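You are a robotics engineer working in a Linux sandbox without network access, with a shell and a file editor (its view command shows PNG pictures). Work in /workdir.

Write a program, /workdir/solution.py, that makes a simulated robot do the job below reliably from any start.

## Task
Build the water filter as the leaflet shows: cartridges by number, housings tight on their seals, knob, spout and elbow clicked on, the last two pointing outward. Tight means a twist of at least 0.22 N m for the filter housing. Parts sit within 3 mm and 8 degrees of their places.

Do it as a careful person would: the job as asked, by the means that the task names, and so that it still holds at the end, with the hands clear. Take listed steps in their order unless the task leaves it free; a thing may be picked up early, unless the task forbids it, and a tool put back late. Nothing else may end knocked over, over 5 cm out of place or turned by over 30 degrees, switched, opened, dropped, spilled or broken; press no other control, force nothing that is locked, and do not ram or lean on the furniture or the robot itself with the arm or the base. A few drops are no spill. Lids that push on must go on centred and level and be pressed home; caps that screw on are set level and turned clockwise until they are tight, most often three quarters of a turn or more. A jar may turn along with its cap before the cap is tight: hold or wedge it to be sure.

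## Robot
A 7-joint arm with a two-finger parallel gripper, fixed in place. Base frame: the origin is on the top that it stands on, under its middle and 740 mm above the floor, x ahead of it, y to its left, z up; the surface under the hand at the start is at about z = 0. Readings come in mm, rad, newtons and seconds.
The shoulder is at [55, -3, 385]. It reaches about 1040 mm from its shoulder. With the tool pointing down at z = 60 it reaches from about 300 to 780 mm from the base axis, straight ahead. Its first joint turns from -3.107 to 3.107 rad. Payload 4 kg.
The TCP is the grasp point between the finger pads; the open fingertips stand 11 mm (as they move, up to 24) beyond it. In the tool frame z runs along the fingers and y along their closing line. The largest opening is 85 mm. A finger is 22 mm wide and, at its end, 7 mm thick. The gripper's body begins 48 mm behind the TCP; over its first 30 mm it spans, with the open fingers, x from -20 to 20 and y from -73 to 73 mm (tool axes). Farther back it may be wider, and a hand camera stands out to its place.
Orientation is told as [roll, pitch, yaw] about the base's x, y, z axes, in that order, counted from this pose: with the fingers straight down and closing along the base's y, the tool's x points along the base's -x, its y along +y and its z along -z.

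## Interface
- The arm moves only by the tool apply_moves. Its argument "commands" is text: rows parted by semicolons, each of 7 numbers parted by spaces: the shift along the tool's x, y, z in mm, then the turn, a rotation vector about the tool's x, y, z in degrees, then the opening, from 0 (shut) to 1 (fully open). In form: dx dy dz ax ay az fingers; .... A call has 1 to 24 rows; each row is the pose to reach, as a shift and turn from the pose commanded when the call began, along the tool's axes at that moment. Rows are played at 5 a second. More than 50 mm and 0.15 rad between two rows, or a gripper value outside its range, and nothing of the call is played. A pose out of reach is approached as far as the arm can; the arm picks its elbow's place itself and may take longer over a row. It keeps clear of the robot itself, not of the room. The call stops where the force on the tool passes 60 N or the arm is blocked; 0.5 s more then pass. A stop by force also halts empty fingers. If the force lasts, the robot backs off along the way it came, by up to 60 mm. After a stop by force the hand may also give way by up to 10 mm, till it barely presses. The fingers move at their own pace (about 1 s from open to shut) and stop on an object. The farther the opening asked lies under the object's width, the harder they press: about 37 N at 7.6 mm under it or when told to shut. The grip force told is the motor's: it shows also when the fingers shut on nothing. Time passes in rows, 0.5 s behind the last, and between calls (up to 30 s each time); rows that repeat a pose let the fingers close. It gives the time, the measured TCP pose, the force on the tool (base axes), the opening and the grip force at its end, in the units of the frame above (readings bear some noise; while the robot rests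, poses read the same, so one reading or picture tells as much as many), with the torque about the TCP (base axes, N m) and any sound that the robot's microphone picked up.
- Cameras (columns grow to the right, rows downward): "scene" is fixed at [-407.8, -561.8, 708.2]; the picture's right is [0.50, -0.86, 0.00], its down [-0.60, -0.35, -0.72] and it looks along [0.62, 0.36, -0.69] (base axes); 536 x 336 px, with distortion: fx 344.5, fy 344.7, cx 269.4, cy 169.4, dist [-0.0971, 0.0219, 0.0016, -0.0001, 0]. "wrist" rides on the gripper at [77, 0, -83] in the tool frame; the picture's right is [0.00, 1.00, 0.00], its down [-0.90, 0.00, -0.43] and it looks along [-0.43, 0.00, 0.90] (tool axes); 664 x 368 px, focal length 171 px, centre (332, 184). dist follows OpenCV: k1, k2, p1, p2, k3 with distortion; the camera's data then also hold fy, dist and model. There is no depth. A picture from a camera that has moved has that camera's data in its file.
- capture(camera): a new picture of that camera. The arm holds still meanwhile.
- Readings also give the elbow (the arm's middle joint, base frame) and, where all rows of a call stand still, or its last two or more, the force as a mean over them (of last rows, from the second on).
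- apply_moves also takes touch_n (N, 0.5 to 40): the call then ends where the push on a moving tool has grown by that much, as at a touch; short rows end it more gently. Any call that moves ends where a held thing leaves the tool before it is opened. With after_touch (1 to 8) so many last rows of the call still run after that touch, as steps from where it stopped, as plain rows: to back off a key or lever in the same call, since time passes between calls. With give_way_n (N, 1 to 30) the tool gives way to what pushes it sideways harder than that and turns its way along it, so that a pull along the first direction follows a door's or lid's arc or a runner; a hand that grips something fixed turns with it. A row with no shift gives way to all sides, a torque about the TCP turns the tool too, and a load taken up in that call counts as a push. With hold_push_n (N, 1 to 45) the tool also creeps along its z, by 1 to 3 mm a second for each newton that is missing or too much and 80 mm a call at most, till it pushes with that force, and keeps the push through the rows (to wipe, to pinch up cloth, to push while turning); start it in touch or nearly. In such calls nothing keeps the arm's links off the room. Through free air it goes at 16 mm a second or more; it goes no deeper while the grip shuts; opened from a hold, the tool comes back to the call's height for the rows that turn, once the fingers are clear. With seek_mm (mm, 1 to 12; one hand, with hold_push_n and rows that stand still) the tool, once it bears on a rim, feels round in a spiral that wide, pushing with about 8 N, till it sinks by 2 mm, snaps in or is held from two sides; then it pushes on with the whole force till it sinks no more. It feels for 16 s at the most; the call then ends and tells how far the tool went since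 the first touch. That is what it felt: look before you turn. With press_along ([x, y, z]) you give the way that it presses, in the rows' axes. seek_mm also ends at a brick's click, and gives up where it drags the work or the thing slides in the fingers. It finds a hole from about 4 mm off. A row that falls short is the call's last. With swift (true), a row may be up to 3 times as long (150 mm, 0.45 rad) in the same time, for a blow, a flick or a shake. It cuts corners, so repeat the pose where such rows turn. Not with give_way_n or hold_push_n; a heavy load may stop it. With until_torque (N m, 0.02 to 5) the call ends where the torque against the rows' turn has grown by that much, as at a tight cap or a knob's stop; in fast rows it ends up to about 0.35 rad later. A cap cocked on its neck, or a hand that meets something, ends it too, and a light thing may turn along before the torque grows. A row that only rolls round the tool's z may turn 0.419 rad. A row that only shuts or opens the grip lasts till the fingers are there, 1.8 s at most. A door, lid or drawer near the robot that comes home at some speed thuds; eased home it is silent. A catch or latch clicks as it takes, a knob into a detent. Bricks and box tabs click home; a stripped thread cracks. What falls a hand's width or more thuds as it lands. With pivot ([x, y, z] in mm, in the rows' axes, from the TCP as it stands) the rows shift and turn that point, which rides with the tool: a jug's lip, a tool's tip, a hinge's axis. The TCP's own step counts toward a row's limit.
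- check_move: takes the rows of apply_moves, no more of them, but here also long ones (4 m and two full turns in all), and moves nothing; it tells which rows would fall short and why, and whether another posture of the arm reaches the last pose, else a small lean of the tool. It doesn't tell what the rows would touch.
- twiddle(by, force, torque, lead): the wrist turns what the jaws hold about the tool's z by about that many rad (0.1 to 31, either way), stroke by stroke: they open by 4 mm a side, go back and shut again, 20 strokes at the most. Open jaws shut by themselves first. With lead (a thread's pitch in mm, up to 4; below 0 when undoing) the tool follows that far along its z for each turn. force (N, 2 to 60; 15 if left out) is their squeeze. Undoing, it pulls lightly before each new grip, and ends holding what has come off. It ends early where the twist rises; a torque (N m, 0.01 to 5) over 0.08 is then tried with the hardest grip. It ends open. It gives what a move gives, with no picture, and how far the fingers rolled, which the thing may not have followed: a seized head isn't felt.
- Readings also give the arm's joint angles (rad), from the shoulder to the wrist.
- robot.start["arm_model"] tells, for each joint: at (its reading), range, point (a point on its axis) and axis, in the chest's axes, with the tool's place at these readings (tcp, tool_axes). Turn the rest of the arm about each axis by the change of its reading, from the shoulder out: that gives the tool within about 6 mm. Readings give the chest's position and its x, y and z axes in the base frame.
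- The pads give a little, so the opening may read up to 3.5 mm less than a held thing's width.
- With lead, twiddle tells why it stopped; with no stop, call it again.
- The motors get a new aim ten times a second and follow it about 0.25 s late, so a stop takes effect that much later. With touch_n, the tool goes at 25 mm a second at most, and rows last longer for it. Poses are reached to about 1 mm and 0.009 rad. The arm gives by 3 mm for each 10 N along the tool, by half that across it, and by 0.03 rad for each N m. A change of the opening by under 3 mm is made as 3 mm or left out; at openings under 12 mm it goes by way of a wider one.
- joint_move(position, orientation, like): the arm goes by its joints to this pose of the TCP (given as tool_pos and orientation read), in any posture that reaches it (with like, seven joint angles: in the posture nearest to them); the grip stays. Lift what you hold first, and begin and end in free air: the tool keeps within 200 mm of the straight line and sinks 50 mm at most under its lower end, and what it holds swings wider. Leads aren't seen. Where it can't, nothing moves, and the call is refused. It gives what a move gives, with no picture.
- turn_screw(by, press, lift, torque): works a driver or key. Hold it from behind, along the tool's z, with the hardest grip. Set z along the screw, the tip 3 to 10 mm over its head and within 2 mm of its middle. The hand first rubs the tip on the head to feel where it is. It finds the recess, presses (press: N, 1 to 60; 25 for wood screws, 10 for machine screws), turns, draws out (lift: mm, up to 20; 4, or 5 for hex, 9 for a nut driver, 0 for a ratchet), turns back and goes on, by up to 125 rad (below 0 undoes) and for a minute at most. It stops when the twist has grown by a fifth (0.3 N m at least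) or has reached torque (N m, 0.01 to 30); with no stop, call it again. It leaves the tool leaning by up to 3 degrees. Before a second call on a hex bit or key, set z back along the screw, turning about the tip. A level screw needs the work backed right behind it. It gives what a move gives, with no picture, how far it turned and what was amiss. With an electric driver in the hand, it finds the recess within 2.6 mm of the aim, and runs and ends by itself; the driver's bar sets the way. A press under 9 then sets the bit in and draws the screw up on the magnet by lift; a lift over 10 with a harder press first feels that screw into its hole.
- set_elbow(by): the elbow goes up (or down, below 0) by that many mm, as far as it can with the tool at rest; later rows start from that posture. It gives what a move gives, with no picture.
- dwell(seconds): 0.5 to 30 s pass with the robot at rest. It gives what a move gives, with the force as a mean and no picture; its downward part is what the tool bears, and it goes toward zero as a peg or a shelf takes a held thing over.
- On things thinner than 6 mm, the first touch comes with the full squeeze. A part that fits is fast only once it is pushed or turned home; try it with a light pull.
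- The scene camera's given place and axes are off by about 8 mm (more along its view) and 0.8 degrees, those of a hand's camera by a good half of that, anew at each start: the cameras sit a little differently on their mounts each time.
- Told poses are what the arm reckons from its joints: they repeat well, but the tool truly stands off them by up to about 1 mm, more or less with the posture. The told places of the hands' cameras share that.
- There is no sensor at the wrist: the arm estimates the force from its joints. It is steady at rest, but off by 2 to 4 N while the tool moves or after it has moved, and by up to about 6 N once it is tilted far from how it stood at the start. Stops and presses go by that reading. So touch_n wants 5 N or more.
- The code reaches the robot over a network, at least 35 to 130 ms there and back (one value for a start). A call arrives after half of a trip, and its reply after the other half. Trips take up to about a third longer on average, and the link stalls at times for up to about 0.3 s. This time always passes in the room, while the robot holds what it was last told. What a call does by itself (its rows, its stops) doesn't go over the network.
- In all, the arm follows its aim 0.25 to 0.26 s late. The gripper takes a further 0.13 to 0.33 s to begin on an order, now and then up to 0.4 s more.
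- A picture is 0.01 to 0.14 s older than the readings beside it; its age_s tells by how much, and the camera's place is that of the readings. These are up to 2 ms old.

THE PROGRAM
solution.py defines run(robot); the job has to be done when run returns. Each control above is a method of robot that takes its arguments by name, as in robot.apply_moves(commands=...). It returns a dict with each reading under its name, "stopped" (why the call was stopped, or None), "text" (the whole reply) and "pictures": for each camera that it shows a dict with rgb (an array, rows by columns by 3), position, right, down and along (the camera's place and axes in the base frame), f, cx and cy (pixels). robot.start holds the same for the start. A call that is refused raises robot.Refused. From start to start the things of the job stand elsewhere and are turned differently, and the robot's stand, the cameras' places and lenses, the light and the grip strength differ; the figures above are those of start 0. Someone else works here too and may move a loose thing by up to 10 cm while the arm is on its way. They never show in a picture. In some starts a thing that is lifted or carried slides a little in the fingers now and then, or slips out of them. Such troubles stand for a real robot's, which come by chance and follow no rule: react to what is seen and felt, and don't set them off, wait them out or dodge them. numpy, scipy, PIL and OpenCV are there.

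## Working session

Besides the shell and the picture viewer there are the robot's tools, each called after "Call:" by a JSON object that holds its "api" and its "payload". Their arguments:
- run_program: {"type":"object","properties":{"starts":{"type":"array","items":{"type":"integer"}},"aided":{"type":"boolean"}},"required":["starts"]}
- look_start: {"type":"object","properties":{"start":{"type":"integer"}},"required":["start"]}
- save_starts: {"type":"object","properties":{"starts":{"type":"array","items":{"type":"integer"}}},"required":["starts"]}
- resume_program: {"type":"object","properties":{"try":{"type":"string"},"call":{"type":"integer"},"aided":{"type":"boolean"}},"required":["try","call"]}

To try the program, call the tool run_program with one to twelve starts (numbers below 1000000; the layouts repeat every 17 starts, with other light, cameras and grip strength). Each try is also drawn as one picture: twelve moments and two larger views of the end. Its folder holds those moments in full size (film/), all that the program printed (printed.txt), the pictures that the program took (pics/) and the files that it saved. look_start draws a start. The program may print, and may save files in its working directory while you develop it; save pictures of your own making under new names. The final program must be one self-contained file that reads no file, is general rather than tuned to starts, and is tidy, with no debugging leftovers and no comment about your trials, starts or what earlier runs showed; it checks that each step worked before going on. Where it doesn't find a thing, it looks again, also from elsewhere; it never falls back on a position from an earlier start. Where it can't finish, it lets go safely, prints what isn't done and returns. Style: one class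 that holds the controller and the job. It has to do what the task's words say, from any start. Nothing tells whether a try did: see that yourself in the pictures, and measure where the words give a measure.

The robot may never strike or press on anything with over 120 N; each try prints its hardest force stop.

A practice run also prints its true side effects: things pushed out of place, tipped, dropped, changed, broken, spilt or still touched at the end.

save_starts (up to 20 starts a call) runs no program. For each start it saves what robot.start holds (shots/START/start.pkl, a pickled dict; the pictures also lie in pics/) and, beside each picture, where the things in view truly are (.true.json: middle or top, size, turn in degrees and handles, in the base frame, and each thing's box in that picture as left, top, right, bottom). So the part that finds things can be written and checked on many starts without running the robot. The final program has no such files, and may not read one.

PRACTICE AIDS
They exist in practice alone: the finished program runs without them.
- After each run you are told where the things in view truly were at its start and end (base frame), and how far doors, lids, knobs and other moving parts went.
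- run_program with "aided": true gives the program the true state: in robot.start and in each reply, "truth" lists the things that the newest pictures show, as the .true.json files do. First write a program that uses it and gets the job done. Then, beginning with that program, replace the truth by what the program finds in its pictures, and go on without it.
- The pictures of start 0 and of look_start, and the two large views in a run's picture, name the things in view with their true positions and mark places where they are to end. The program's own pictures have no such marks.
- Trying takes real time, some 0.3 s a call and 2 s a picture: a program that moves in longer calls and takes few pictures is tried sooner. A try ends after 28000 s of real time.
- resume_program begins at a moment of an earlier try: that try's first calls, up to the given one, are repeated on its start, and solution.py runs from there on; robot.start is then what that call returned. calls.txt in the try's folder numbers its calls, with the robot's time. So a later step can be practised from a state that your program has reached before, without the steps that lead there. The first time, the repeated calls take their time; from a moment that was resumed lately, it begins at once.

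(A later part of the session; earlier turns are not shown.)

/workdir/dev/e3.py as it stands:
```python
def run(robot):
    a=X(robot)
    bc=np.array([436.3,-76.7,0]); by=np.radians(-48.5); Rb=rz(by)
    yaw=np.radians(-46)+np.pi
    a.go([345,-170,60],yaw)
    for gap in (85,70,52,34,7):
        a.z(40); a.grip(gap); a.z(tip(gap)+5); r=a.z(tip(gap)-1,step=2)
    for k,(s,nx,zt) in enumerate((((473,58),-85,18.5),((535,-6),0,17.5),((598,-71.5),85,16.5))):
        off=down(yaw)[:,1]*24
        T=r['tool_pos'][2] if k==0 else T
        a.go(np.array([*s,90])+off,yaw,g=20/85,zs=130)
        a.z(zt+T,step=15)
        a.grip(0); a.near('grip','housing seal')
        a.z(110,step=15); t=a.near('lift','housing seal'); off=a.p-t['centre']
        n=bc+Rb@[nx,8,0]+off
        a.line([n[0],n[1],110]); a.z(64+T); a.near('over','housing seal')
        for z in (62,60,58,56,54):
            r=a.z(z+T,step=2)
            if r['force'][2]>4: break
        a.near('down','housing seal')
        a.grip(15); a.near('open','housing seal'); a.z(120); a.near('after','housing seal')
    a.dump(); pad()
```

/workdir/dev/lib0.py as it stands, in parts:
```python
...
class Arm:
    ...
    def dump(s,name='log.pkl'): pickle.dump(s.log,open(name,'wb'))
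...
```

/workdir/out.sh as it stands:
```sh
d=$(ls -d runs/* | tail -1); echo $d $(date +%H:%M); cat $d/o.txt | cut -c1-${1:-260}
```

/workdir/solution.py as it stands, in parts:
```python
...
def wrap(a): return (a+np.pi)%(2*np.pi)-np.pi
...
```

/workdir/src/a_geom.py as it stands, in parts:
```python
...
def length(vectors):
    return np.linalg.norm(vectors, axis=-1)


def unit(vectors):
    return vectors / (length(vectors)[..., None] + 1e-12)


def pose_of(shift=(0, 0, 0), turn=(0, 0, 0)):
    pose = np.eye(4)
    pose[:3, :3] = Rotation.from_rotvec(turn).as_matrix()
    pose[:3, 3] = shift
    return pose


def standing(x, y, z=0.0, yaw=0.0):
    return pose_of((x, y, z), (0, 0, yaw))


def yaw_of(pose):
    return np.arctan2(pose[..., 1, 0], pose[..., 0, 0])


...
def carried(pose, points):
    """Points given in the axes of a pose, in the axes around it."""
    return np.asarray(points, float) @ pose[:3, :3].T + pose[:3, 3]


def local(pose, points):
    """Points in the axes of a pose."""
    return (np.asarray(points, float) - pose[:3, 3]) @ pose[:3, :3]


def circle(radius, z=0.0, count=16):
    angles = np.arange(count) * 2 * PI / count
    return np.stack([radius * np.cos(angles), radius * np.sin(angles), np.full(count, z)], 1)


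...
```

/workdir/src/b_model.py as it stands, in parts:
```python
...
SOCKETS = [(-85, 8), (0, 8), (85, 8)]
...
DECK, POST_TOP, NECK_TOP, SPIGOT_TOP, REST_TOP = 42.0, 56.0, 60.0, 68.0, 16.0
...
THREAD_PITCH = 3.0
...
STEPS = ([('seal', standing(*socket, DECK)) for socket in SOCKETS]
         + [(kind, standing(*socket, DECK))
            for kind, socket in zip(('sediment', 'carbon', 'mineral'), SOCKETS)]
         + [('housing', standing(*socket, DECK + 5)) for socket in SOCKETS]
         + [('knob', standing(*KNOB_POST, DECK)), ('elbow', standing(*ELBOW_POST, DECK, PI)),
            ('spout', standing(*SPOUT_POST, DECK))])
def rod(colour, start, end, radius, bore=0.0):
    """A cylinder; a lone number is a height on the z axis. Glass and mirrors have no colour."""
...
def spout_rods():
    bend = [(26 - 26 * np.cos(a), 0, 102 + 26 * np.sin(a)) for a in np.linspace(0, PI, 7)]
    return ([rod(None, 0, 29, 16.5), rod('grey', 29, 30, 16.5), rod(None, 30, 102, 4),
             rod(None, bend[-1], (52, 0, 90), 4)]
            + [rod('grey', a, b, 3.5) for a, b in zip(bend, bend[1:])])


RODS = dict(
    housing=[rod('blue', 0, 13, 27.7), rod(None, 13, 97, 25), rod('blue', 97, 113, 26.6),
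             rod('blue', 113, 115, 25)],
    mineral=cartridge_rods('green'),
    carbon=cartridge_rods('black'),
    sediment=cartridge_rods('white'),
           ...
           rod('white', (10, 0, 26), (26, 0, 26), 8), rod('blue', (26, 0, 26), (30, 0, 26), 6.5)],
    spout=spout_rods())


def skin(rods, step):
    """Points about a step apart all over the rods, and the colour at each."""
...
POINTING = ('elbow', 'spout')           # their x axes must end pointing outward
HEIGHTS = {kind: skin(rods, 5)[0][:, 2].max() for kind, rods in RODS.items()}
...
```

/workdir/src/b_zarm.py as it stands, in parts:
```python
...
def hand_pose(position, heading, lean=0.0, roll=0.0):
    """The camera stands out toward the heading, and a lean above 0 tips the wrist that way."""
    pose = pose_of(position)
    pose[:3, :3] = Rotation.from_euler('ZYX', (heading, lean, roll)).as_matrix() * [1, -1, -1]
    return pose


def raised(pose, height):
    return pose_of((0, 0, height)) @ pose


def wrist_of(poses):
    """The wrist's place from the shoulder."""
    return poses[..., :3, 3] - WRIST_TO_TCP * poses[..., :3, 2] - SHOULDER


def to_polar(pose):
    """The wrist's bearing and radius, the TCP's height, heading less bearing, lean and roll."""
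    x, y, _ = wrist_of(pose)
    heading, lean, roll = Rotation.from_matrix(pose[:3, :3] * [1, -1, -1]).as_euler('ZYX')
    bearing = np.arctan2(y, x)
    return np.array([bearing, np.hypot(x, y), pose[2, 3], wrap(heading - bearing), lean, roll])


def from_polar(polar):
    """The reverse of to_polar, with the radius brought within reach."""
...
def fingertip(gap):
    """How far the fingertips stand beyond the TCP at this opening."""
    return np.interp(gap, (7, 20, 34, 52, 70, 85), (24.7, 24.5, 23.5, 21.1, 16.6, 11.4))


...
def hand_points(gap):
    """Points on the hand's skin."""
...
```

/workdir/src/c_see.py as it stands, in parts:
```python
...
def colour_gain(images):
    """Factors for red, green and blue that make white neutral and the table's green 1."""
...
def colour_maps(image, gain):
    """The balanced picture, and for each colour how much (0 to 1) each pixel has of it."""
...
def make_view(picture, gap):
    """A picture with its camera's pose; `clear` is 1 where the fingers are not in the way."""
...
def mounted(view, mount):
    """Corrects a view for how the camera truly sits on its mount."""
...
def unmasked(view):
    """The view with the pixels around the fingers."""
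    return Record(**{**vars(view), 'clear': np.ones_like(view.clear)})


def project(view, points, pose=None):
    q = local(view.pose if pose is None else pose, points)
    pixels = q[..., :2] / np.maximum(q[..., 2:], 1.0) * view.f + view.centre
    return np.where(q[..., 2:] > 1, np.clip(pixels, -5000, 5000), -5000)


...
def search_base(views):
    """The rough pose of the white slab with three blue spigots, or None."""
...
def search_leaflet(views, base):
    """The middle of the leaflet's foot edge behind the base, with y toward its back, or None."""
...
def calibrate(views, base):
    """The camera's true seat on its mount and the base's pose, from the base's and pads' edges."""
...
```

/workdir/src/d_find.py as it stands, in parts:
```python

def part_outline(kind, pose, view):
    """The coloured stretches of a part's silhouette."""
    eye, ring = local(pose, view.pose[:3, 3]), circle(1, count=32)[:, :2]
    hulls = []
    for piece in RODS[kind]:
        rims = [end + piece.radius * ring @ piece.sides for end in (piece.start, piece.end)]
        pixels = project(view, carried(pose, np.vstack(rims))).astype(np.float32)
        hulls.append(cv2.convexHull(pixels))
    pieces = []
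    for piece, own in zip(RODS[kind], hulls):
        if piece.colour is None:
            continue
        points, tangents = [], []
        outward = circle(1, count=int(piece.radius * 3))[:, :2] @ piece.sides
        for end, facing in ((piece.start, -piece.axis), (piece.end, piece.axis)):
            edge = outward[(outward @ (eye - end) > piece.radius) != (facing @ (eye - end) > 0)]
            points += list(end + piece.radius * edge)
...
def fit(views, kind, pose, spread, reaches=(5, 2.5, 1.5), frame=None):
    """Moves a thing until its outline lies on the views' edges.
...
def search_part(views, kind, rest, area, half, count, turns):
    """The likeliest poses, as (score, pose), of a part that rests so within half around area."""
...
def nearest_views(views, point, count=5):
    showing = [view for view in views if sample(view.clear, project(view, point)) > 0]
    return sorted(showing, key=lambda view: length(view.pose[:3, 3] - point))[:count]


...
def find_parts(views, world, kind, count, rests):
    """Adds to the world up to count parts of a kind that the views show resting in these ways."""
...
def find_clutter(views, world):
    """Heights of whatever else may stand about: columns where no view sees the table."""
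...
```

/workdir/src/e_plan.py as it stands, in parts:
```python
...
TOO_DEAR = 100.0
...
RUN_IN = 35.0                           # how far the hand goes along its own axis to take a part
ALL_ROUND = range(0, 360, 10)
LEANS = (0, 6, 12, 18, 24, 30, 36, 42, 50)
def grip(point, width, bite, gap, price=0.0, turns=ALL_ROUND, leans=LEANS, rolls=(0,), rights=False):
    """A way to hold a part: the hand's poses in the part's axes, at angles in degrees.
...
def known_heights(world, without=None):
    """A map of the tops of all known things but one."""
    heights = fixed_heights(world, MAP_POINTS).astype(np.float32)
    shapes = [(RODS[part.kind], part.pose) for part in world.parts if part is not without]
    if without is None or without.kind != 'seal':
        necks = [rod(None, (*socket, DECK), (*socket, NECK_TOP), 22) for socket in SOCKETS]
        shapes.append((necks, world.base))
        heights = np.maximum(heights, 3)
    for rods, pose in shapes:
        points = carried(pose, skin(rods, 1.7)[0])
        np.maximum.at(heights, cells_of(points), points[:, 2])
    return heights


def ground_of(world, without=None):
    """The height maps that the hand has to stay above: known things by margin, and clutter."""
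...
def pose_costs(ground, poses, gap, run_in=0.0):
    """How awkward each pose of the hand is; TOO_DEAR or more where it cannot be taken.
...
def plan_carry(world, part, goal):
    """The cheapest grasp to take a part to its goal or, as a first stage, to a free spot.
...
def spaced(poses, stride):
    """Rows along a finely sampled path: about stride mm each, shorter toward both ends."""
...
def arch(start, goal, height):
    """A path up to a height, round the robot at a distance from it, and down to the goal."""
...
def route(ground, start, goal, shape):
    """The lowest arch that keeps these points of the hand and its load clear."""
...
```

```bash
cd /workdir && cat t3.py | cut -c1-250; cat > src/f_job.py <<'E'
# ---------------------------------------------------------------------------- the job

# How high over its seat a part is lined up, and where it is let go or first meets the base.
HOVERS = dict(seal=(45,), housing=(112, 28), sediment=(42,), carbon=(42,), mineral=(42,),
              knob=(30,), elbow=(30,), spout=(30,))


class FilterBuilder:
    """Holds the controller and the job. Any trouble is raised as a RuntimeError."""

    def __init__(self, robot):
        self.robot, self.reply = robot, robot.start
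        self.opening, self.sounds = FULL_GAP, ''
        self.mount, self.gain = np.eye(4), None
        self.world = Record(base=None, leaflet=None, parts=[], clutter=None, field=None)
        self.load = None

    # ------------------------------------------------------------------------ moving

    @property
    def hand(self):
        pose = pose_of(self.reply['tool_pos'])
        pose[:3, :3] = Rotation.from_euler('xyz', self.reply['orientation']).as_matrix() * [-1, 1, -1]
        return pose

    def note(self, reply):
        """Takes in a reply, and raises if the load is gone."""
        self.reply = reply
        self.sounds += str(reply.get('heard') or '')
        if self.load:
            self.load.part.pose = self.hand @ self.load.in_hand
            if 'left the tool' in str(reply['stopped']) or reply['finger_gap'] < self.load.width / 2:
                kind, self.load = self.load.part.kind, None
                raise RuntimeError(f'the {kind} slipped out of the fingers')

    def rows(self, poses):
        steps = np.linalg.inv(self.hand) @ np.array(poses)
        turns = Rotation.from_matrix(steps[:, :3, :3]).as_rotvec(degrees=True)
        return '; '.join(' '.join(f'{value:.3f}' for value in (*step[:3, 3], *turn, self.opening / FULL_GAP))
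                         for step, turn in zip(steps, turns))

    def play(self, poses, **stops):
        """Goes through the poses; tells whether one of the stops asked for ended that."""
        for first in range(0, len(poses), 24):
            self.note(self.robot.apply_moves(commands=self.rows(poses[first:first + 24]), **stops))
            if self.reply['stopped']:
                if stops:
                    return True
                raise RuntimeError(self.reply['stopped'])
        return False

    def move(self, goal, stride=20, **stops):
        """Goes straight to a pose."""
        return self.play(spaced(np.array([self.hand, goal]), stride), **stops)

    def settle(self, goal):
        """Goes straight to a pose in free air, and takes up what the arm falls short of it."""
        for _ in range(3):
            self.move(goal)
            if abs((self.hand - goal) * [100, 100, 100, 1]).max() < 0.3:
                break

    def lower(self, depth, touch=7, stride=3):
        """Goes down by a depth or until a touch; tells whether it touched."""
        return self.move(raised(self.hand, -depth), stride, touch_n=touch)

    def slide_in(self, goal):
        """Goes straight to a pose that should be free."""
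        if self.move(goal, 5, touch_n=8) and length(self.hand[:3, 3] - goal[:3, 3]) > 3:
            raise RuntimeError('the hand met something in its way')

    def travel(self, goal):
        """Goes to a pose over everything in the way."""
        goal = from_polar(to_polar(goal))
        if self.world.clutter is None:
            path = arch(self.hand, goal, max(self.hand[2, 3], goal[2, 3]))
        else:
            shape, part = hand_points(max(self.opening, self.reply['finger_gap'])), None
            if self.load:
                part = self.load.part
                shape = np.vstack([shape, carried(self.load.in_hand, skin(RODS[part.kind], 10)[0])])
            path = route(ground_of(self.world, part), self.hand, goal, shape)
        self.play(spaced(path, 30 if self.load else 45) + [goal])
        if length(self.hand[:3, 3] - goal[:3, 3]) > 12:
            raise RuntimeError('the arm did not get where it should')
        sideways = unit(np.cross(wrist_of(self.hand), (0, 0, 1)))
        if abs((self.reply['elbow'] - SHOULDER) @ sideways) > 70:
            DBG('swivel', (self.reply['elbow'] - SHOULDER) @ sideways, self.reply['joint angles'])
            self.note(self.robot.set_elbow(by=150))
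            DBG('swivel', (self.reply['elbow'] - SHOULDER) @ sideways, self.reply['joint angles'])

    def set_fingers(self, opening):
        self.opening = opening
        self.play([self.hand] * 2)

    # ------------------------------------------------------------------------ looking

    def look(self):
        picture = self.robot.capture(camera='wrist')['pictures']['wrist']
        view = mounted(make_view(picture, self.reply['finger_gap']), self.mount)
        if self.gain is not None:
            view.maps = colour_maps(view.image, self.gain)
        return view

    def look_from(self, poses):
        views = []
        for pose in poses:
            self.travel(pose)
            views.append(self.look())
        return views

    def find_base(self):
        """Sweeps the table for the filter's base, and calibrates the camera on it."""
        views, base = [], None
        self.travel(raised(self.hand, HIGH - self.hand[2, 3]))
        for radius, heading, bearings in ((390, 0, (-105, 70)), (400, 2.3, (60, -120)), (600, 0, (-95, 60))):
            views += self.look_from(from_polar((bearing, radius, HIGH, heading, 0, 0))
                                    for bearing in np.radians(np.linspace(*bearings, 6)))
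            self.gain = colour_gain([view.image for view in views])
            for view in views:
                view.maps = colour_maps(view.image, self.gain)
            base = search_base(views)
            if base is not None:
                poses = calibration_poses(base)
                close = self.look_from([raised(poses[0], HIGH - poses[0][2, 3]), *poses,
                                        raised(poses[-1], HIGH - poses[-1][2, 3])])
                mount, base, support = calibrate(nearest_views(views, base[:3, 3], 3) + close, base)
                if support > 0.7:
                    self.mount, self.world.base = mount, base
                    return [mounted(view, mount) for view in views + close]
        raise RuntimeError("the filter's base was not found")

    def survey(self, views):
        """Looks over the whole work place, and finds every part that is not yet fitted."""
        world = self.world
        spots = [(x, y, 0) for y, way in ((-150, 1), (130, -1)) for x in (-420, -260, -90, 90, 240, 370)[::way]]
        poses = sorted((overlook(spot, HIGH) for spot in carried(world.base, spots)),
                       key=lambda pose: to_polar(pose)[0])
        views = views + self.look_from(poses)
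        leaflet = search_leaflet(views, world.base)
        world.leaflet = world.leaflet if leaflet is None else leaflet
        world.parts = [part for part in world.parts if part.seat is not None]
        for kind in RODS:
            count = sum(step[0] == kind for step in STEPS) - sum(part.kind == kind for part in world.parts)
            if count:
                find_parts(views, world, kind, count, [standing(0, 0, REST_TOP * (kind == 'seal'))])
        world.clutter = find_clutter(views, world)
        if world.field is None:
            world.field = cv2.convexHull(np.float32([part.pose[:2, 3] for part in world.parts]))

    def locate(self, plan):
        """Comes to a part from above, and measures on the way where exactly it is."""
        part, views = plan.part, []
        self.opening = plan.grip.gap
        for clearance in (65, 12):
            entry = part.pose @ plan.take @ pose_of((0, 0, -RUN_IN))
            tips = carried(entry, hand_points(self.opening))[:, 2].min()
            pose = raised(entry, max(0, top_of(part) + clearance - tips))
            if views:
                self.move(from_polar(to_polar(pose)))
            else:
                self.travel(pose)
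            views.append(masked(self.look(), self.world, part))
            part.pose, support = fit(views, part.kind, part.pose,
                                     (6, 6, 0.7, 0, 0, 0.2 * (part.kind in POINTING)))
            DBG('locate', part.kind, support, ERR(part))
            if support < 0.35:
                raise RuntimeError(f'the {part.kind} is not where it was')

    def measure_base(self, view, seat):
        """Finds the base anew around a seat."""
        world = self.world
        base, support = fit([masked(view, world)], 'base', world.base, (4, 4, 0.5, 0, 0, 0.02),
                            (8, 4, 2, 1.5), world.base @ seat)
        DBG('base', support, local(world.base @ seat, (base @ seat)[:3, 3]))
        if support < 0.4:
            raise RuntimeError('the base is not where it was')
        world.base = base
        for part in world.parts:
            if part.seat is not None:
                part.pose = base @ part.seat

    def measure_load(self, view):
        """Finds how the load sits between the fingers."""
        load, part = self.load, self.load.part
        frame = standing(*carried(part.pose, load.point), yaw_of(self.hand))
        for spread in ((3, 0.5, 0, 0, 0, 0), (3, 0.5, 4, 0, 0, 0), (3, 0.5, 4, 0.05, 0.1, 0.1 * (part.kind in POINTING))):
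            pose, support = fit([unmasked(view)], part.kind, part.pose, spread, (8, 4, 2, 1.5), frame)
            DBG('load', support, SIX(np.linalg.inv(frame) @ pose @ np.linalg.inv(part.pose) @ frame))
        DBG('load', ERR(part, frame))

    # ------------------------------------------------------------------------ carrying

    def take(self, plan):
        """Grips a part that has just been located, and lifts it."""
        part, width = plan.part, plan.grip.width
        pose = part.pose @ plan.take
        self.settle(pose @ pose_of((0, 0, -RUN_IN)))
        if part.kind == 'seal':
            self.settle(pose @ pose_of((0, 0, -8)))
            self.lower(15, stride=2)
            DBG('rail', self.hand[2, 3] - pose[2, 3], self.reply['force'])
            if abs(self.hand[2, 3] - pose[2, 3]) > 3:
                raise RuntimeError('the fingers did not get down beside the seal')
            pose[2, 3] = self.hand[2, 3] + 0.4
            self.move(raised(pose, 6))
            self.move(pose)
        else:
            self.slide_in(pose)
        self.set_fingers(0)
        DBG('gripped', self.reply['finger_gap'], SIX(np.linalg.inv(pose) @ self.hand), self.reply['force'])
        if abs(self.reply['finger_gap'] - width) > 4:
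            raise RuntimeError(f'the fingers missed the {part.kind}')
        in_hand = np.linalg.inv(plan.hold)
        in_hand[:3, 3] += local(self.hand, part.pose @ plan.take[:, 3] @ np.eye(4, 3)) * (1, 0, 1)
        self.load = Record(part=part, in_hand=in_hand, width=width, point=plan.grip.point, gap=plan.grip.gap)
        self.move(self.hand @ pose_of((0, 0, -RUN_IN)), 12)
        self.measure_load(self.look())

    def release(self):
        gap, self.load = self.load.gap, None
        self.set_fingers(gap)

    def holding(self, pose):
        """The hand's pose that brings the load to a pose."""
        return pose @ np.linalg.inv(self.load.in_hand)

    def set_down(self, spot):
        self.travel(self.holding(raised(spot, 25)))
        self.measure_load(self.look())
        self.settle(self.holding(raised(spot, 8)))
        self.lower(12, 6, 2)
        self.release()
        self.move(raised(self.hand, 40))

    def fetch(self, kind, seat):
        """Takes up a part in a grasp that suits its seat; gives the seat as the part will arrive."""
        for _ in range(3):
            goal = raised(self.world.base @ seat, (NECK_TOP - DECK) * (kind == 'seal'))
            plans = [plan_carry(self.world, part, goal) for part in self.world.parts
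                     if part.kind == kind and part.seat is None]
            if not plans:
                raise RuntimeError(f'no {kind} was found')
            plan = min(plans, key=lambda plan: plan.cost)
            DBG('plan', kind, plan.cost, plan.grip.point, to_polar(plan.part.pose @ plan.take), plan.spot is None)
            if plan.cost > TOO_DEAR:
                raise RuntimeError(f'the hand cannot get at the {kind}')
            self.locate(plan)
            self.take(plan)
            if plan.spot is None:
                return seat @ plan.turn
            self.set_down(plan.spot)
        raise RuntimeError(f'no grasp suits the {kind}')

    def line_up(self, seat):
        """Brings the load just over its seat, by what the camera shows of both."""
        for stage, height in enumerate(HOVERS[self.load.part.kind]):
            go = self.slide_in if stage else self.travel
            go(self.holding(raised(self.world.base @ seat, height)))
            view = self.look()
            self.measure_load(view)
            self.measure_base(view, seat)
            self.settle(self.holding(raised(self.world.base @ seat, height)))

    # ------------------------------------------------------------------------ fitting

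    def fit_seal(self, part, seat):
        self.settle(self.holding(raised(self.world.base @ seat, NECK_TOP - DECK + 4)))
        self.lower(3)
        self.load.gap = 15
        self.release()

    def fit_cartridge(self, part, seat):
        self.lower(part.pose[2, 3] - DECK + 6)
        DBG('down', part.pose[2, 3], self.reply['force'])
        if part.pose[2, 3] > DECK + 4:
            raise RuntimeError(f'the {part.kind} cartridge did not go into its socket')
        self.release()

    def fit_housing(self, part, seat):
        self.lower(part.pose[2, 3] - DECK)
        DBG('down', part.pose[2, 3], self.reply['force'])
        if part.pose[2, 3] > NECK_TOP - 3.5:
            raise RuntimeError('the housing did not go onto its neck')
        self.release()
        centre = carried(self.world.base @ seat, (0, 0, 120))
        self.move(raised(self.hand, 5))
        self.settle(hand_pose(centre, yaw_of(self.hand)))
        for _ in range(3):
            self.note(self.robot.twiddle(by=20, force=15, torque=0.4, lead=THREAD_PITCH))
            DBG('twiddle', self.reply['fingers rolled'], self.reply['strokes'], self.hand[2, 3] - centre[2], str(self.reply['stopped']), self.reply['moment'], self.reply['force'])
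            self.opening = self.reply['finger_gap']
            if self.reply['stopped']:
                break

    def fit_cap(self, part, seat):
        self.lower(part.pose[2, 3] - DECK, 6, 2)
        DBG('down', part.pose[2, 3], self.reply['force'])
        if part.pose[2, 3] > POST_TOP - 3.5:
            raise RuntimeError(f'the {part.kind} did not go onto its post')
        self.sounds = ''
        if part.kind == 'spout':
            self.lower(22, 22, 2)
            DBG('press', part.pose[2, 3], self.reply['force'], self.sounds)
            self.move(raised(self.hand, 8))
            self.release()
            return
        self.release()
        part.pose = self.world.base @ seat
        pose = press_pose(self.world, part, self.hand)
        self.move(raised(self.hand, 35))
        self.set_fingers(0)
        self.travel(raised(pose, 12))
        self.settle(raised(pose, 12))
        self.lower(35, 27, 2)
        DBG('press', self.hand[2, 3] - pose[2, 3], self.reply['force'], self.sounds)

    def do_step(self, kind, seat):
        seat = self.fetch(kind, seat)
        part = self.load.part
        self.line_up(seat)
        fitters = dict(seal=self.fit_seal, housing=self.fit_housing, knob=self.fit_cap,
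                       elbow=self.fit_cap, spout=self.fit_cap)
        fitters.get(kind, self.fit_cartridge)(part, seat)
        self.move(from_polar(to_polar(raised(self.hand, 55))))
        part.pose, part.seat = self.world.base @ seat, seat
        view = masked(self.look(), self.world, part)
        pose, support = fit([view], kind, part.pose, (1, 1, 8, 0.1, 0.1, 0.2 * (kind in POINTING)))
        DBG('check', support, SIX(np.linalg.inv(part.pose) @ pose), ERR(part))

    def build(self):
        self.survey(self.find_base())
        for kind, seat in STEPS:
            self.do_step(kind, seat)
        self.travel(raised(self.hand, HIGH - self.hand[2, 3]))


def run(robot):
    FilterBuilder(robot).build()
E
cat >> src/e_plan.py <<'E'
def calibration_poses(base):
    """Poses of the hand low over the middle of the base, with the camera on four sides."""
    bearing = np.arctan2(*(base[:2, 3] - SHOULDER[:2])[::-1])
    return [hand_pose((*base[:2, 3], height), bearing + heading) @ pose_of((-30, 0, 0))
            for heading, height in ((-2.4, 200), (-0.8, 165), (0.8, 200), (2.4, 165))]


def overlook(point, height):
    """A pose of the hand that has the camera over a point and the wrist at an easy distance."""
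    offset, (x, y) = 120, point[:2] - SHOULDER[:2]
    headings = np.array([0, 1.3, 2.4])
    across, ahead = offset * np.sin(headings), offset * np.cos(headings)
    radii = np.sqrt(np.maximum(x * x + y * y - across ** 2, 0)) - ahead
    best = (abs(radii - 480) + 25 * headings).argmin()
    radius = np.clip(radii[best], 320, 640)
    bearing = np.arctan2(y, x) - np.arctan2(across[best], radius + ahead[best])
    return from_polar((np.clip(bearing, -2.3, 1.5), radius, height, headings[best], -0.2, 0))


def press_pose(world, part, hand):
    """The easiest pose, from where the hand is, with the shut fingertips on top of a part."""
    top, poses = carried(part.pose, (0, 0, HEIGHTS[part.kind])), []
    for lean in np.radians(np.unique([LEANS, np.negative(LEANS)])):
        edge = pose_of((-11 * np.sign(lean), 0, -fingertip(0)))
        poses += [hand_pose(top, heading, lean) @ edge for heading in np.radians(ALL_ROUND)]
    poses = np.array(poses)
    costs = pose_costs(ground_of(world, part), poses, 0) + 0.3 * abs(wrap(yaw_of(poses) - yaw_of(hand)))
    return poses[costs.argmin()]


E
python - <<'E'
s=open('/workdir/src/b_model.py').read()
s+='''def top_of(part):
    return carried(part.pose, skin(RODS[part.kind], 6)[0])[:, 2].max()


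'''
s=s.replace("    spout=spout_rods())\n","    spout=spout_rods())\nNECKS = [rod(None, (*socket, DECK), (*socket, NECK_TOP), 22) for socket in SOCKETS]\n")
open('/workdir/src/b_model.py','w').write(s)
s=open('/workdir/src/e_plan.py').read()
s=s.replace("        necks = [rod(None, (*socket, DECK), (*socket, NECK_TOP), 22) for socket in SOCKETS]\n","").replace("(necks,","(NECKS,")
open('/workdir/src/e_plan.py','w').write(s)
s=open('/workdir/src/d_find.py').read()
a=s.index("def part_outline"); b=s.index("    pieces = []")
s='''def hulls_of(rods, pose, view):
    """The outline of each rod in a picture."""
    ring, hulls = circle(1, count=32)[:, :2], []
    for piece in rods:
        rims = [end + piece.radius * ring @ piece.sides for end in (piece.start, piece.end)]
        hulls.append(cv2.convexHull(project(view, carried(pose, np.vstack(rims))).astype(np.float32)))
    return hulls


def masked(view, world, target=None):
    """The view without the pixels of the parts that may hide a target part, or of all parts."""
    def distance(part):
        return length(part.pose[:2, 3] - view.pose[:2, 3])

    shapes = [(RODS[part.kind], part.pose) for part in world.parts
              if target is None or distance(part) < distance(target) - 10]
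    if target is not None and target.kind == 'seal':
        shapes.append((NECKS, world.base))
    clear = np.ones_like(view.clear)
    for rods, pose in shapes:
        if local(view.pose, pose[:3, 3])[2] > 40:
            for hull in hulls_of(rods, pose, view):
                cv2.fillConvexPoly(clear, hull.round().astype(np.int32), 0)
    return Record(**{**vars(view), 'clear': view.clear * cv2.erode(clear, np.ones((3, 3)))})


def part_outline(kind, pose, view):
    """The coloured stretches of a part's silhouette."""
    eye, hulls = local(pose, view.pose[:3, 3]), hulls_of(RODS[kind], pose, view)
'''+s[b:]
open('/workdir/src/d_find.py','w').write(s)
E
cat > dev/wrap.py <<'E'
# ---- dev wrapper
import sys, pickle, traceback, time
TRUTH=[[]]; LOG=[]
def FMT(x):
    if isinstance(x,str): return x
    x=np.asarray(x,float)
    return '%.3g'%round(float(x),2) if x.ndim==0 else '['+' '.join('%.4g'%round(v,2 if abs(v)<10 else 1) for v in x.ravel())+']'
def DBG(*a): print('%3d'%len(LOG),*[FMT(x) for x in a])
def SIX(T): return np.r_[T[:3,3],Rotation.from_matrix(T[:3,:3]).as_rotvec(degrees=True)].round(1)
NAME={'filter housing':'housing','mineral cartridge':'mineral','sediment cartridge':'sediment','carbon cartridge':'carbon','housing seal':'seal','flow knob':'knob','inlet elbow':'elbow','gooseneck spout':'spout'}
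def ERR(part,frame=None):
    T=[t for t in TRUTH[0] if NAME.get(t['name'])==part.kind]
    if not T: return ''
    c=carried(part.pose,(dict(elbow=8.5,spout=19.5).get(part.kind,0),0,HEIGHTS[part.kind]/2)); t=min(T,key=lambda t:length(t['centre']-c)); d=t['centre']-c
    if frame is not None: d=d@frame[:3,:3]
    return 'true '+FMT(d.round(1))+' tilt %s'%t.get('tilt')+(' yaw %.0f'%np.degrees(wrap(np.radians(t['yaw'])+PI*(part.kind=='elbow')-yaw_of(part.pose))) if part.kind in POINTING else '')
class Proxy:
    def __init__(s,r): s.r=r; s.start=r.start; s.Refused=r.Refused
    def __getattr__(s,n):
        def f(**k):
            try: r=getattr(s.r,n)(**k)
            except s.Refused as e: LOG.append((n,k,str(e))); DBG('REFUSED',n,str(e)); raise
            LOG.append((n,k,{**r,'pictures':{c:{**p,'rgb':cv2.imencode('.png',p['rgb'])[1]} for c,p in (r.get('pictures') or {}).items()}}))
            if n=='capture': TRUTH[0]=r.get('truth') or []
            if r.get('heard'): DBG('HEARD',str(r['heard']))
            if 'out of reach' in r['text'] or r.get('stopped') and 'as much as was asked' not in r['stopped'] and n!='twiddle': DBG('TEXT',n,r['text'][:200].replace('\n',' '))
            return r
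        return f
_run=run
def run(robot):
    if not hasattr(robot,'replay'): sys.stdout=open('o.txt','w',buffering=1)
    t0=time.process_time()
    try: _run(Proxy(robot))
    except Exception: print(traceback.format_exc()[-700:])
    print('END calls',len(LOG),'cpu %.0f'%(time.process_time()-t0),'time',[l[2]['time_s'] for l in LOG if 'time_s' in l[2]][-1])
    if not hasattr(robot,'replay'): pickle.dump(({k:v for k,v in robot.start.items() if k!='pictures'},LOG),open('log.pkl','wb'))
E
cat > mk.sh <<'E'
cd /workdir; cat src/*.py dev/wrap.py $1 > solution.py; python -c "import solution"
E
chmod +x mk.sh; ./mk.sh
```

```text
exec(open('off.py').read())
C={}
for s in STARTS:
    V,T=load(s); t0=time.time()
    b=[t for t in T if t['name']=='water filter base'][0]
    p=search_base([v for v in V if v.tag in 'AB']); t1=time.time()
    m,q,su=calibrate(V,p); C[s]=(m,q)
    print(s,p[:2,3]-b['centre'][:2],q[:2,3]-b['centre'][:2],np.degrees(wrap(yaw_of(q)-np.radians(b['yaw']))).round(2),'t %.1f %.1f'%(t1-t0,time.time()-t1))
pickle.dump(C,open('data/cal.pkl','wb'))
```

Call:
{"api": "run_program", "payload": {"starts": [1], "aided": true}}

```text
start 1: the program ran to its end; ended at 120 s after 71 calls; force stops 0; side effects: none; picture: runs/015_start1/film.png
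truly, at the start (base frame, mm): water filter base middle [436.0, -77.0, 34.0], turned -49.0 degrees; housing seal middle [473.0, 58.0, 19.0], turned -46.0 degrees; sediment cartridge middle [328.0, 183.0, 50.0], turned -75.0 degrees; housing seal middle [535.0, -7.0, 19.0], turned -46.0 degrees; carbon cartridge middle [238.0, 28.0, 50.0], turned 37.0 degrees; housing seal middle [598.0, -72.0, 19.0], turned -46.0 degrees; mineral cartridge middle [402.0, 153.0, 50.0], turned 132.0 degrees; filter housing middle [441.0, -307.0, 58.0], turned -142.0 degrees; filter housing middle [653.0, -259.0, 58.0], turned -44.0 degrees; filter housing middle [742.0, -153.0, 58.0], turned -17.0 degrees; gooseneck spout middle [529.0, -436.0, 65.0], turned -152.0 degrees; inlet elbow middle [154.0, 224.0, 18.0], turned 155.0 degrees; flow knob middle [371.0, 231.0, 13.0], turned -34.0 degrees; seal rest middle [535.0, -7.0, 8.0], turned -46.0 degrees; leaflet middle [667.0, 147.0, 133.0], turned -45.0 degrees
truly, at the end (base frame, mm): water filter base middle [436.0, -77.0, 34.0], turned -49.0 degrees; housing seal middle [474.0, 58.0, 19.0], turned -47.0 degrees; sediment cartridge middle [328.0, 183.0, 50.0], turned -75.0 degrees; housing seal middle [536.0, -7.0, 19.0], turned -47.0 degrees; carbon cartridge middle [238.0, 28.0, 50.0], turned 37.0 degrees; housing seal middle [606.0, -63.0, 19.0], turned -57.0 degrees; mineral cartridge middle [402.0, 153.0, 50.0], turned 132.0 degrees; filter housing middle [441.0, -307.0, 58.0], turned -142.0 degrees; filter housing middle [653.0, -259.0, 58.0], turned -44.0 degrees; filter housing middle [742.0, -153.0, 58.0], turned -17.0 degrees; gooseneck spout middle [529.0, -436.0, 65.0], turned -152.0 degrees; inlet elbow middle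 [154.0, 224.0, 18.0], turned 155.0 degrees; flow knob middle [371.0, 231.0, 13.0], turned -34.0 degrees; seal rest middle [536.0, -7.0, 8.0], turned -47.0 degrees; leaflet middle [667.0, 147.0, 133.0], turned -45.0 degrees
 -0.38 2.09 0.29 0.63 0.58]
 27 swivel 136 [-0.75 0.71 -0.73 1.98 0.71 0.73 1.78]
 28 TEXT set_elbow time_s: 46.9 tool_pos: [445.3, -98.1, 165.4] orientation: [0.003, 0.003, -0.944] force: [0.6, 0.8, -1.4] moment: [-0.13, 0.13, -0.06] finger_gap: 85.1 finger_force: 0.1 joint angles: [-0.492, 0.604, -
 28 swivel 62.4 [-0.49 0.6 -0.33 1.99 0.32 0.6 2.14]
 31 [2.45 -3.2 -9.94] [0.37 -0.09 0.17] 0.94 0.09
 48 swivel 73.6 [-0.31 0.57 -0.51 1.4 0.12 1.36 2.22]
 49 TEXT set_elbow time_s: 78.4 tool_pos: [516.4, 37.6, 339.6] orientation: [0.0, 0.197, -0.75] force: [-1.6, -0.7, -1.1] moment: [0.09, -0.24, -0.02] finger_gap: 85.1 finger_force: 0.1 joint angles: [-0.208, 0.538, -0.
 49 swivel 48.5 [-0.21 0.54 -0.33 1.4 0.02 1.36 2.3]
 53 swivel 82.3 [0.41 0.49 -0.61 1.55 0.12 1.3 2.19]
 54 TEXT set_elbow time_s: 83.8 tool_pos: [314.0, 328.0, 340.0] orientation: [0.002, 0.201, 0.07] force: [0.9, 0.5, -2.3] moment: [-0.11, 0.16, -0.04] finger_gap: 85.1 finger_force: 0.1 joint angles: [0.529, 0.454, -0.4
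 54 swivel 56.2 [0.53 0.45 -0.42 1.56 0.03 1.3 2.28]
 57 leaflet 0.77
 57 guess housing 1.46 [743 -152.5 0] 1
 57 guess housing 1.39 [654.1 -259.7 0] 1
 57 guess housing 1.36 [441.9 -307.9 0] 1
 57 guess mineral 1.57 [401.9 153.8 0] 1
 57 guess carbon 1.28 [237.8 28.4 0] 1
 57 guess sediment 1.19 [327.9 183.6 0] 1
 57 guess seal 1.74 [536.2 -5.94 16] 1
 57 guess seal 1.72 [473.5 59.5 16] 1
 57 guess seal 1.61 [599 -71.3 16] 1
 57 guess knob 1.27 [371.5 231.4 0] 1
 57 guess elbow 1.46 [146.5 227.7 0] 1
 57 guess elbow 0.73 [548.6 -425.2 0] 0
 57 guess spout 1.21 [547.1 -427.4 0] 1
 57 plan seal 0 [0 24.6 2] [-0.1 560.2 40.7 -0.05 0 0] 1
 60 locate seal 0.91 true [1.6 -0.4 0.4] tilt 0
 62 locate seal 0.8 true [1.3 -0.6 0.2] tilt 0
 68 rail -0.09 [-0.8 1 0.8]
 71 gripped 0 [-0.1 0.8 0 -0.2 -0.4 0] [1.3 1.4 -1.5]
Traceback (most recent call last):
  File "solution.py", line 1257, in run
    try: _run(Proxy(robot))
         ~~~~^^^^^^^^^^^^^^
  File "solution.py", line 1224, in run
    FilterBuilder(robot).build()
    ~~~~~~~~~~~~~~~~~~~~~~~~~~^^
  File "solution.py", line 1219, in build
    self.do_step(kind, seat)
    ~~~~~~~~~~~~^^^^^^^^^^^^
  File "solution.py", line 1204, in do_step
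    seat = self.fetch(kind, seat)
  File "solution.py", line 1134, in fetch
    self.take(plan)
    ~~~~~~~~~^^^^^^
  File "solution.py", line 1098, in take
    raise RuntimeError(f'the fingers missed the {part.kind}')
RuntimeError: the fingers missed the seal

END calls 71 cpu 14 time 120.1
```

```bash
cd /workdir && ./out.sh 200
```

```text
runs/015_start1 05:08cat: runs/015_start1/o.txt: No such file or directory
```

```bash
cd /workdir && sed -i "s/hasattr(robot,'replay')/'replay' in type(robot).__dict__/g; s/if not 'replay' in/if 'replay' not in/" dev/wrap.py && grep -n -i "seal" -A7 dev/e3.py dev/e4.py | cut -c1-230 | head -50; ls runs/015_start1/pics | tail -4; python - <<'E'
import cv2,numpy as np,glob
f=sorted(glob.glob('/workdir/runs/015_start1/pics/*wrist.png'))[-2:]
ims=[cv2.resize(cv2.imread(x)[60:300,212:452],None,fx=2.7,fy=2.7,interpolation=cv2.INTER_CUBIC) for x in f]
cv2.imwrite('/workdir/v/a.png',np.hstack(ims))
E
```

```text
dev/e3.py:13:        a.grip(0); a.near('grip','housing seal')
dev/e3.py:14:        a.z(110,step=15); t=a.near('lift','housing seal'); off=a.p-t['centre']
dev/e3.py-15-        n=bc+Rb@[nx,8,0]+off
dev/e3.py:16:        a.line([n[0],n[1],110]); a.z(64+T); a.near('over','housing seal')
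dev/e3.py-17-        for z in (62,60,58,56,54):
dev/e3.py-18-            r=a.z(z+T,step=2)
dev/e3.py-19-            if r['force'][2]>4: break
dev/e3.py:20:        a.near('down','housing seal')
dev/e3.py:21:        a.grip(15); a.near('open','housing seal'); a.z(120); a.near('after','housing seal')
dev/e3.py-22-    a.dump(); pad()
074_wrist.json
074_wrist.png
076_wrist.json
076_wrist.png
```

View /workdir/v/a.png

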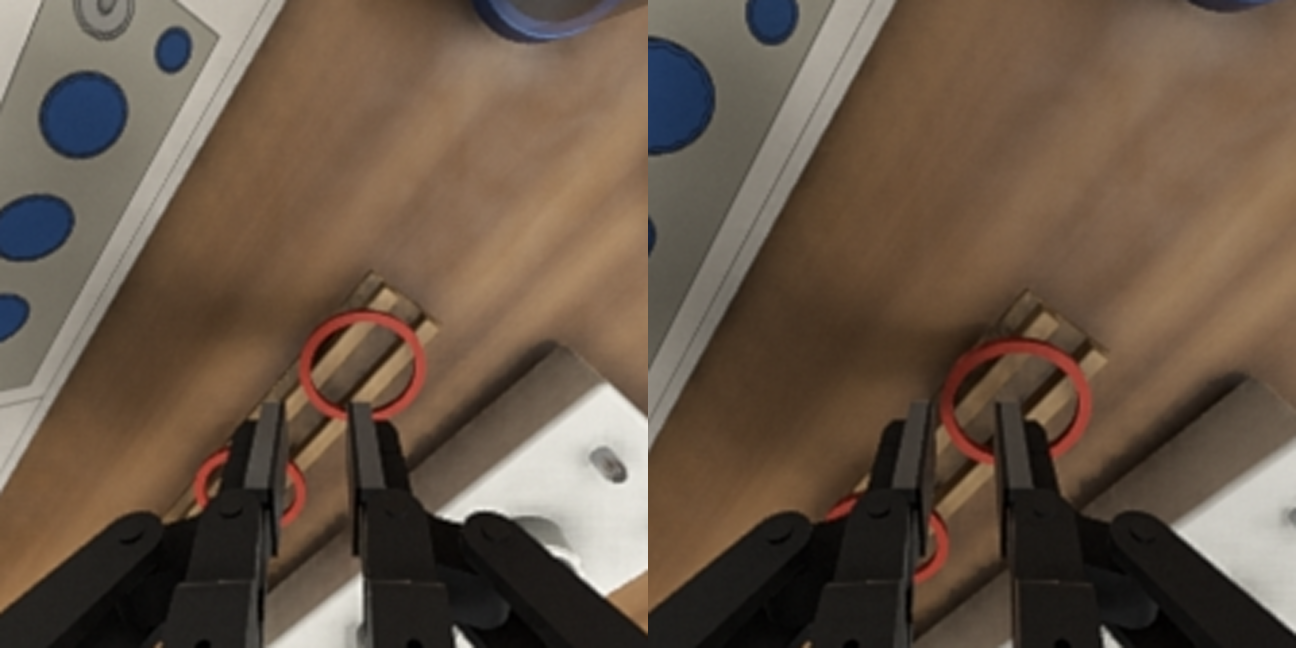

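```bash
cd /workdir && cat > dev/x1.py <<'E'
def build(self):
    _d=globals()['DBG']; globals()['DBG']=lambda *a:0
    self.survey(self.find_base())
    seals=[p for p in self.world.parts if p.kind=='seal']; a,b=seals[0].pose[:2,3],seals[1].pose[:2,3]; ry=np.arctan2(*(a-b)[::-1])
    n=0
    for ang in (0,45,90):
      for dz,sq in ((0.4,0),(-1.5,0),(0.4,3),(0.4,4.5),(1.4,0),(1.4,3)):
        part=seals[n%3]; n+=1; g=GRIPS['seal'][0]
        hs=[ry+np.radians(ang),ry+np.radians(ang)+PI]; h=min(hs,key=lambda h:abs(wrap(h)))
        part.pose=standing(*part.pose[:2,3],16,h)
        plan=Record(part=part,grip=g,take=g.takes[0],hold=g.holds[0])
        try: self.locate(plan)
        except RuntimeError as e:
            v=self.look_from([overlook(part.pose[:3,3],200)]); part.pose=search_part(v,'seal',standing(0,0,16),standing(*part.pose[:2,3],0,h),(40,40),1,1)[0][1]; self.locate(plan)
        pose=part.pose@plan.take; pose[2,3]=40.7
        self.settle(raised(pose,8)); t=self.lower(15,stride=2); z=self.hand[2,3]; f=self.reply['force']
        if n==1:
            print(self.reply['text'][-300:])
            for i in range(4): self.move(raised(self.hand,-2)); _d('push',self.hand[2,3],self.reply['force'])
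            self.move(raised(pose,12))
        pose[2,3]=z+dz; self.settle(raised(pose,6)); self.move(pose); z1=self.hand[2,3]
        self.set_fingers(sq); g1=self.reply['finger_gap'],self.reply['finger_force']; e=SIX(np.linalg.inv(pose)@self.hand)[:3]
        self.move(raised(pose,8)); self.play([self.hand]*20); g2=self.reply['finger_gap']; self.look(); part.pose=raised(part.pose,8)
        _d('ang',ang,'dz',dz,'sq',sq,'touch',t,z,f,'z',z1-z,'gap',g1,g2,e,ERR(part)); self.move(raised(pose,1)); self.set_fingers(18); self.move(raised(pose,30))
FilterBuilder.build=build
E
./mk.sh dev/x1.py
```

```text
(no output)
```

Call:
{"api": "run_program", "payload": {"starts": [1], "aided": true}}

```text
start 1: the program ran to its end; ended at 564 s after 406 calls; force stops 0; side effects: none; picture: runs/016_start1/film.png
truly, at the start (base frame, mm): water filter base middle [436.0, -77.0, 34.0], turned -49.0 degrees; housing seal middle [473.0, 58.0, 19.0], turned -46.0 degrees; sediment cartridge middle [328.0, 183.0, 50.0], turned -75.0 degrees; housing seal middle [535.0, -7.0, 19.0], turned -46.0 degrees; carbon cartridge middle [238.0, 28.0, 50.0], turned 37.0 degrees; housing seal middle [598.0, -72.0, 19.0], turned -46.0 degrees; mineral cartridge middle [402.0, 153.0, 50.0], turned 132.0 degrees; filter housing middle [441.0, -307.0, 58.0], turned -142.0 degrees; filter housing middle [653.0, -259.0, 58.0], turned -44.0 degrees; filter housing middle [742.0, -153.0, 58.0], turned -17.0 degrees; gooseneck spout middle [529.0, -436.0, 65.0], turned -152.0 degrees; inlet elbow middle [154.0, 224.0, 18.0], turned 155.0 degrees; flow knob middle [371.0, 231.0, 13.0], turned -34.0 degrees; seal rest middle [535.0, -7.0, 8.0], turned -46.0 degrees;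 leaflet middle [667.0, 147.0, 133.0], turned -45.0 degrees
truly, at the end (base frame, mm): water filter base middle [436.0, -77.0, 34.0], turned -49.0 degrees; housing seal middle [475.0, 62.0, 19.0], turned -45.0 degrees; sediment cartridge middle [328.0, 183.0, 50.0], turned -75.0 degrees; housing seal middle [533.0, -3.0, 19.0], turned -42.0 degrees; carbon cartridge middle [238.0, 28.0, 50.0], turned 37.0 degrees; housing seal middle [596.0, -70.0, 19.0], turned -43.0 degrees; mineral cartridge middle [402.0, 153.0, 50.0], turned 132.0 degrees; filter housing middle [441.0, -307.0, 58.0], turned -142.0 degrees; filter housing middle [653.0, -259.0, 58.0], turned -44.0 degrees; filter housing middle [742.0, -153.0, 58.0], turned -17.0 degrees; gooseneck spout middle [529.0, -436.0, 65.0], turned -152.0 degrees; inlet elbow middle [154.0, 224.0, 18.0], turned 155.0 degrees; flow knob middle [371.0, 231.0, 13.0], turned -34.0 degrees; seal rest middle [535.0, -5.0, 8.0], turned -47.0 degrees; leaflet middle [667.0, 147.0, 133.0], turned -45.0 degrees
```

```bash
cd /workdir && ./out.sh 300
```

```text
runs/016_start1 05:18
 allow a turn about the tool's z of: [3.316, -4.887]
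chest position: [-0.0, 0.0, 384.8]
chest axes: [[1.0, 0.0, 0.0], [0.0, 1.0, 0.0], [0.0, 0.0, 1.0]]
stopped in row 9: the force on the tool changed by as much as was asked; the commanded pose now lies on the row's line, as far along as the tool got
 68 push 40.7 [-1.2 0.9 2.5]
 69 push 40.6 [-0.2 0.9 6.2]
 70 push 40.4 [-0.7 2.7 11]
 71 push 40 [-0.5 3 12]
 80 ang 0 dz 0.4 sq 0 touch 1 40.8 [0 0.8 -1.3] z 0.4 gap [6.1 35.7] 6.1 [0.7 -0 -0.1] true [-0.2 -0.7 -1.1] tilt 0
 99 ang 0 dz -1.5 sq 0 touch 1 40.6 [0.2 0 -0.3] z 0.2 gap [6.5 35.8] 6.5 [-0.1 -1 -1.9] true [-0.7 -1 0] tilt 11
118 ang 0 dz 0.4 sq 3 touch 1 40.8 [-1.5 1.3 -0.6] z 1.3 gap [6.1 36.1] 6.1 [-0.7 0.1 -0.8] true [0.5 -0.5 -1.9] tilt 0
137 ang 0 dz 0.4 sq 4.5 touch 1 40.6 [-0.4 0.5 -0.7] z 0.7 gap [6.5 6.5] 6.5 [0.3 -0.7 -0.6] true [-0.9 -0.3 -1] tilt 1
156 ang 0 dz 1.4 sq 0 touch 1 40.7 [-0.4 1.5 0.3] z 0.5 gap [6.1 35.5] 6.1 [-0 -0.3 1] true [-0.7 -0 -0.2] tilt 1
175 ang 0 dz 1.4 sq 3 touch 1 40.9 [0.5 -0.5 -0.3] z 1.5 gap [6.5 13.8] 6.5 [-0 -0.6 -0.6] true [-0.2 -0.2 -0] tilt 1
194 ang 45 dz 0.4 sq 0 touch 1 40.7 [0.2 0.9 -0.7] z 0.2 gap [6.5 36.3] 6.5 [0.8 -0.4 0.3] true [-0.5 -0.2 -0.1] tilt 0
213 ang 45 dz -1.5 sq 0 touch 1 40.8 [0.6 1.2 -0.4] z -0.3 gap [6.1 36.2] 6.1 [0.8 0.3 -1.2] true [-0.5 -0.4 -3.6] tilt 0
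232 ang 45 dz 0.4 sq 3 touch 1 40.8 [0.3 2.1 0.4] z 1.1 gap [6.5 14] 6.5 [1 -0.1 -0.8] true [-0.6 0.2 -0.7] tilt 2
251 ang 45 dz 0.4 sq 4.5 touch 1 40.6 [0 0.3 0] z 0.3 gap [6.5 7] 6.5 [0.1 -0.2 0] true [0 -0.4 0.2] tilt 1
270 ang 45 dz 1.4 sq 0 touch 1 40.7 [0.2 0.3 0.2] z 1.5 gap [6.1 36] 6.1 [0.3 -0.7 0] true [-0.1 -0.9 -1] tilt 0
289 ang 45 dz 1.4 sq 3 touch 1 40.8 [-0.9 0.9 -0.9] z 1.6 gap [6.5 34.1] 6.5 [-0 0 -0] true [0.2 0.2 -1] tilt 1
308 ang 90 dz 0.4 sq 0 touch 1 41.1 [-0.9 0.6 -0.5] z 0 gap [6.5 35.6] 6.5 [0 0.1 0.4] true [-0.3 -0.4 0.2] tilt 0
327 ang 90 dz -1.5 sq 0 touch 1 40.8 [0.8 0.2 0.8] z -0.1 gap [6.1 35.7] 6.1 [-0.1 1.1 -1.5] true [-1.4 0 -2.9] tilt 0
346 ang 90 dz 0.4 sq 3 touch 1 40.9 [0 0 0] z 0 gap [6.5 35.6] 6.5 [-0.3 -0.1 0.5] true [0.3 0.8 -1.2] tilt 0
365 ang 90 dz 0.4 sq 4.5 touch 1 40.7 [0.3 0.1 -0.3] z 0.1 gap [6.5 7.4] 6.5 [0 -0.4 0.2] true [-0.5 0.7 0.2] tilt 0
384 ang 90 dz 1.4 sq 0 touch 1 40.8 [-1.5 -0.3 0.3] z 1.1 gap [6.1 36] 6.1 [0.7 -0 0.1] true [-1.4 -0.5 0] tilt 1
403 ang 90 dz 1.4 sq 3 touch 1 41 [-0.6 0 0.8] z 1.2 gap [6.5 35.6] 6.5 [-0.2 -0.4 0.3] true [0.2 0.5 0.1] tilt 0
END calls 406 cpu 20 time 564.0
```

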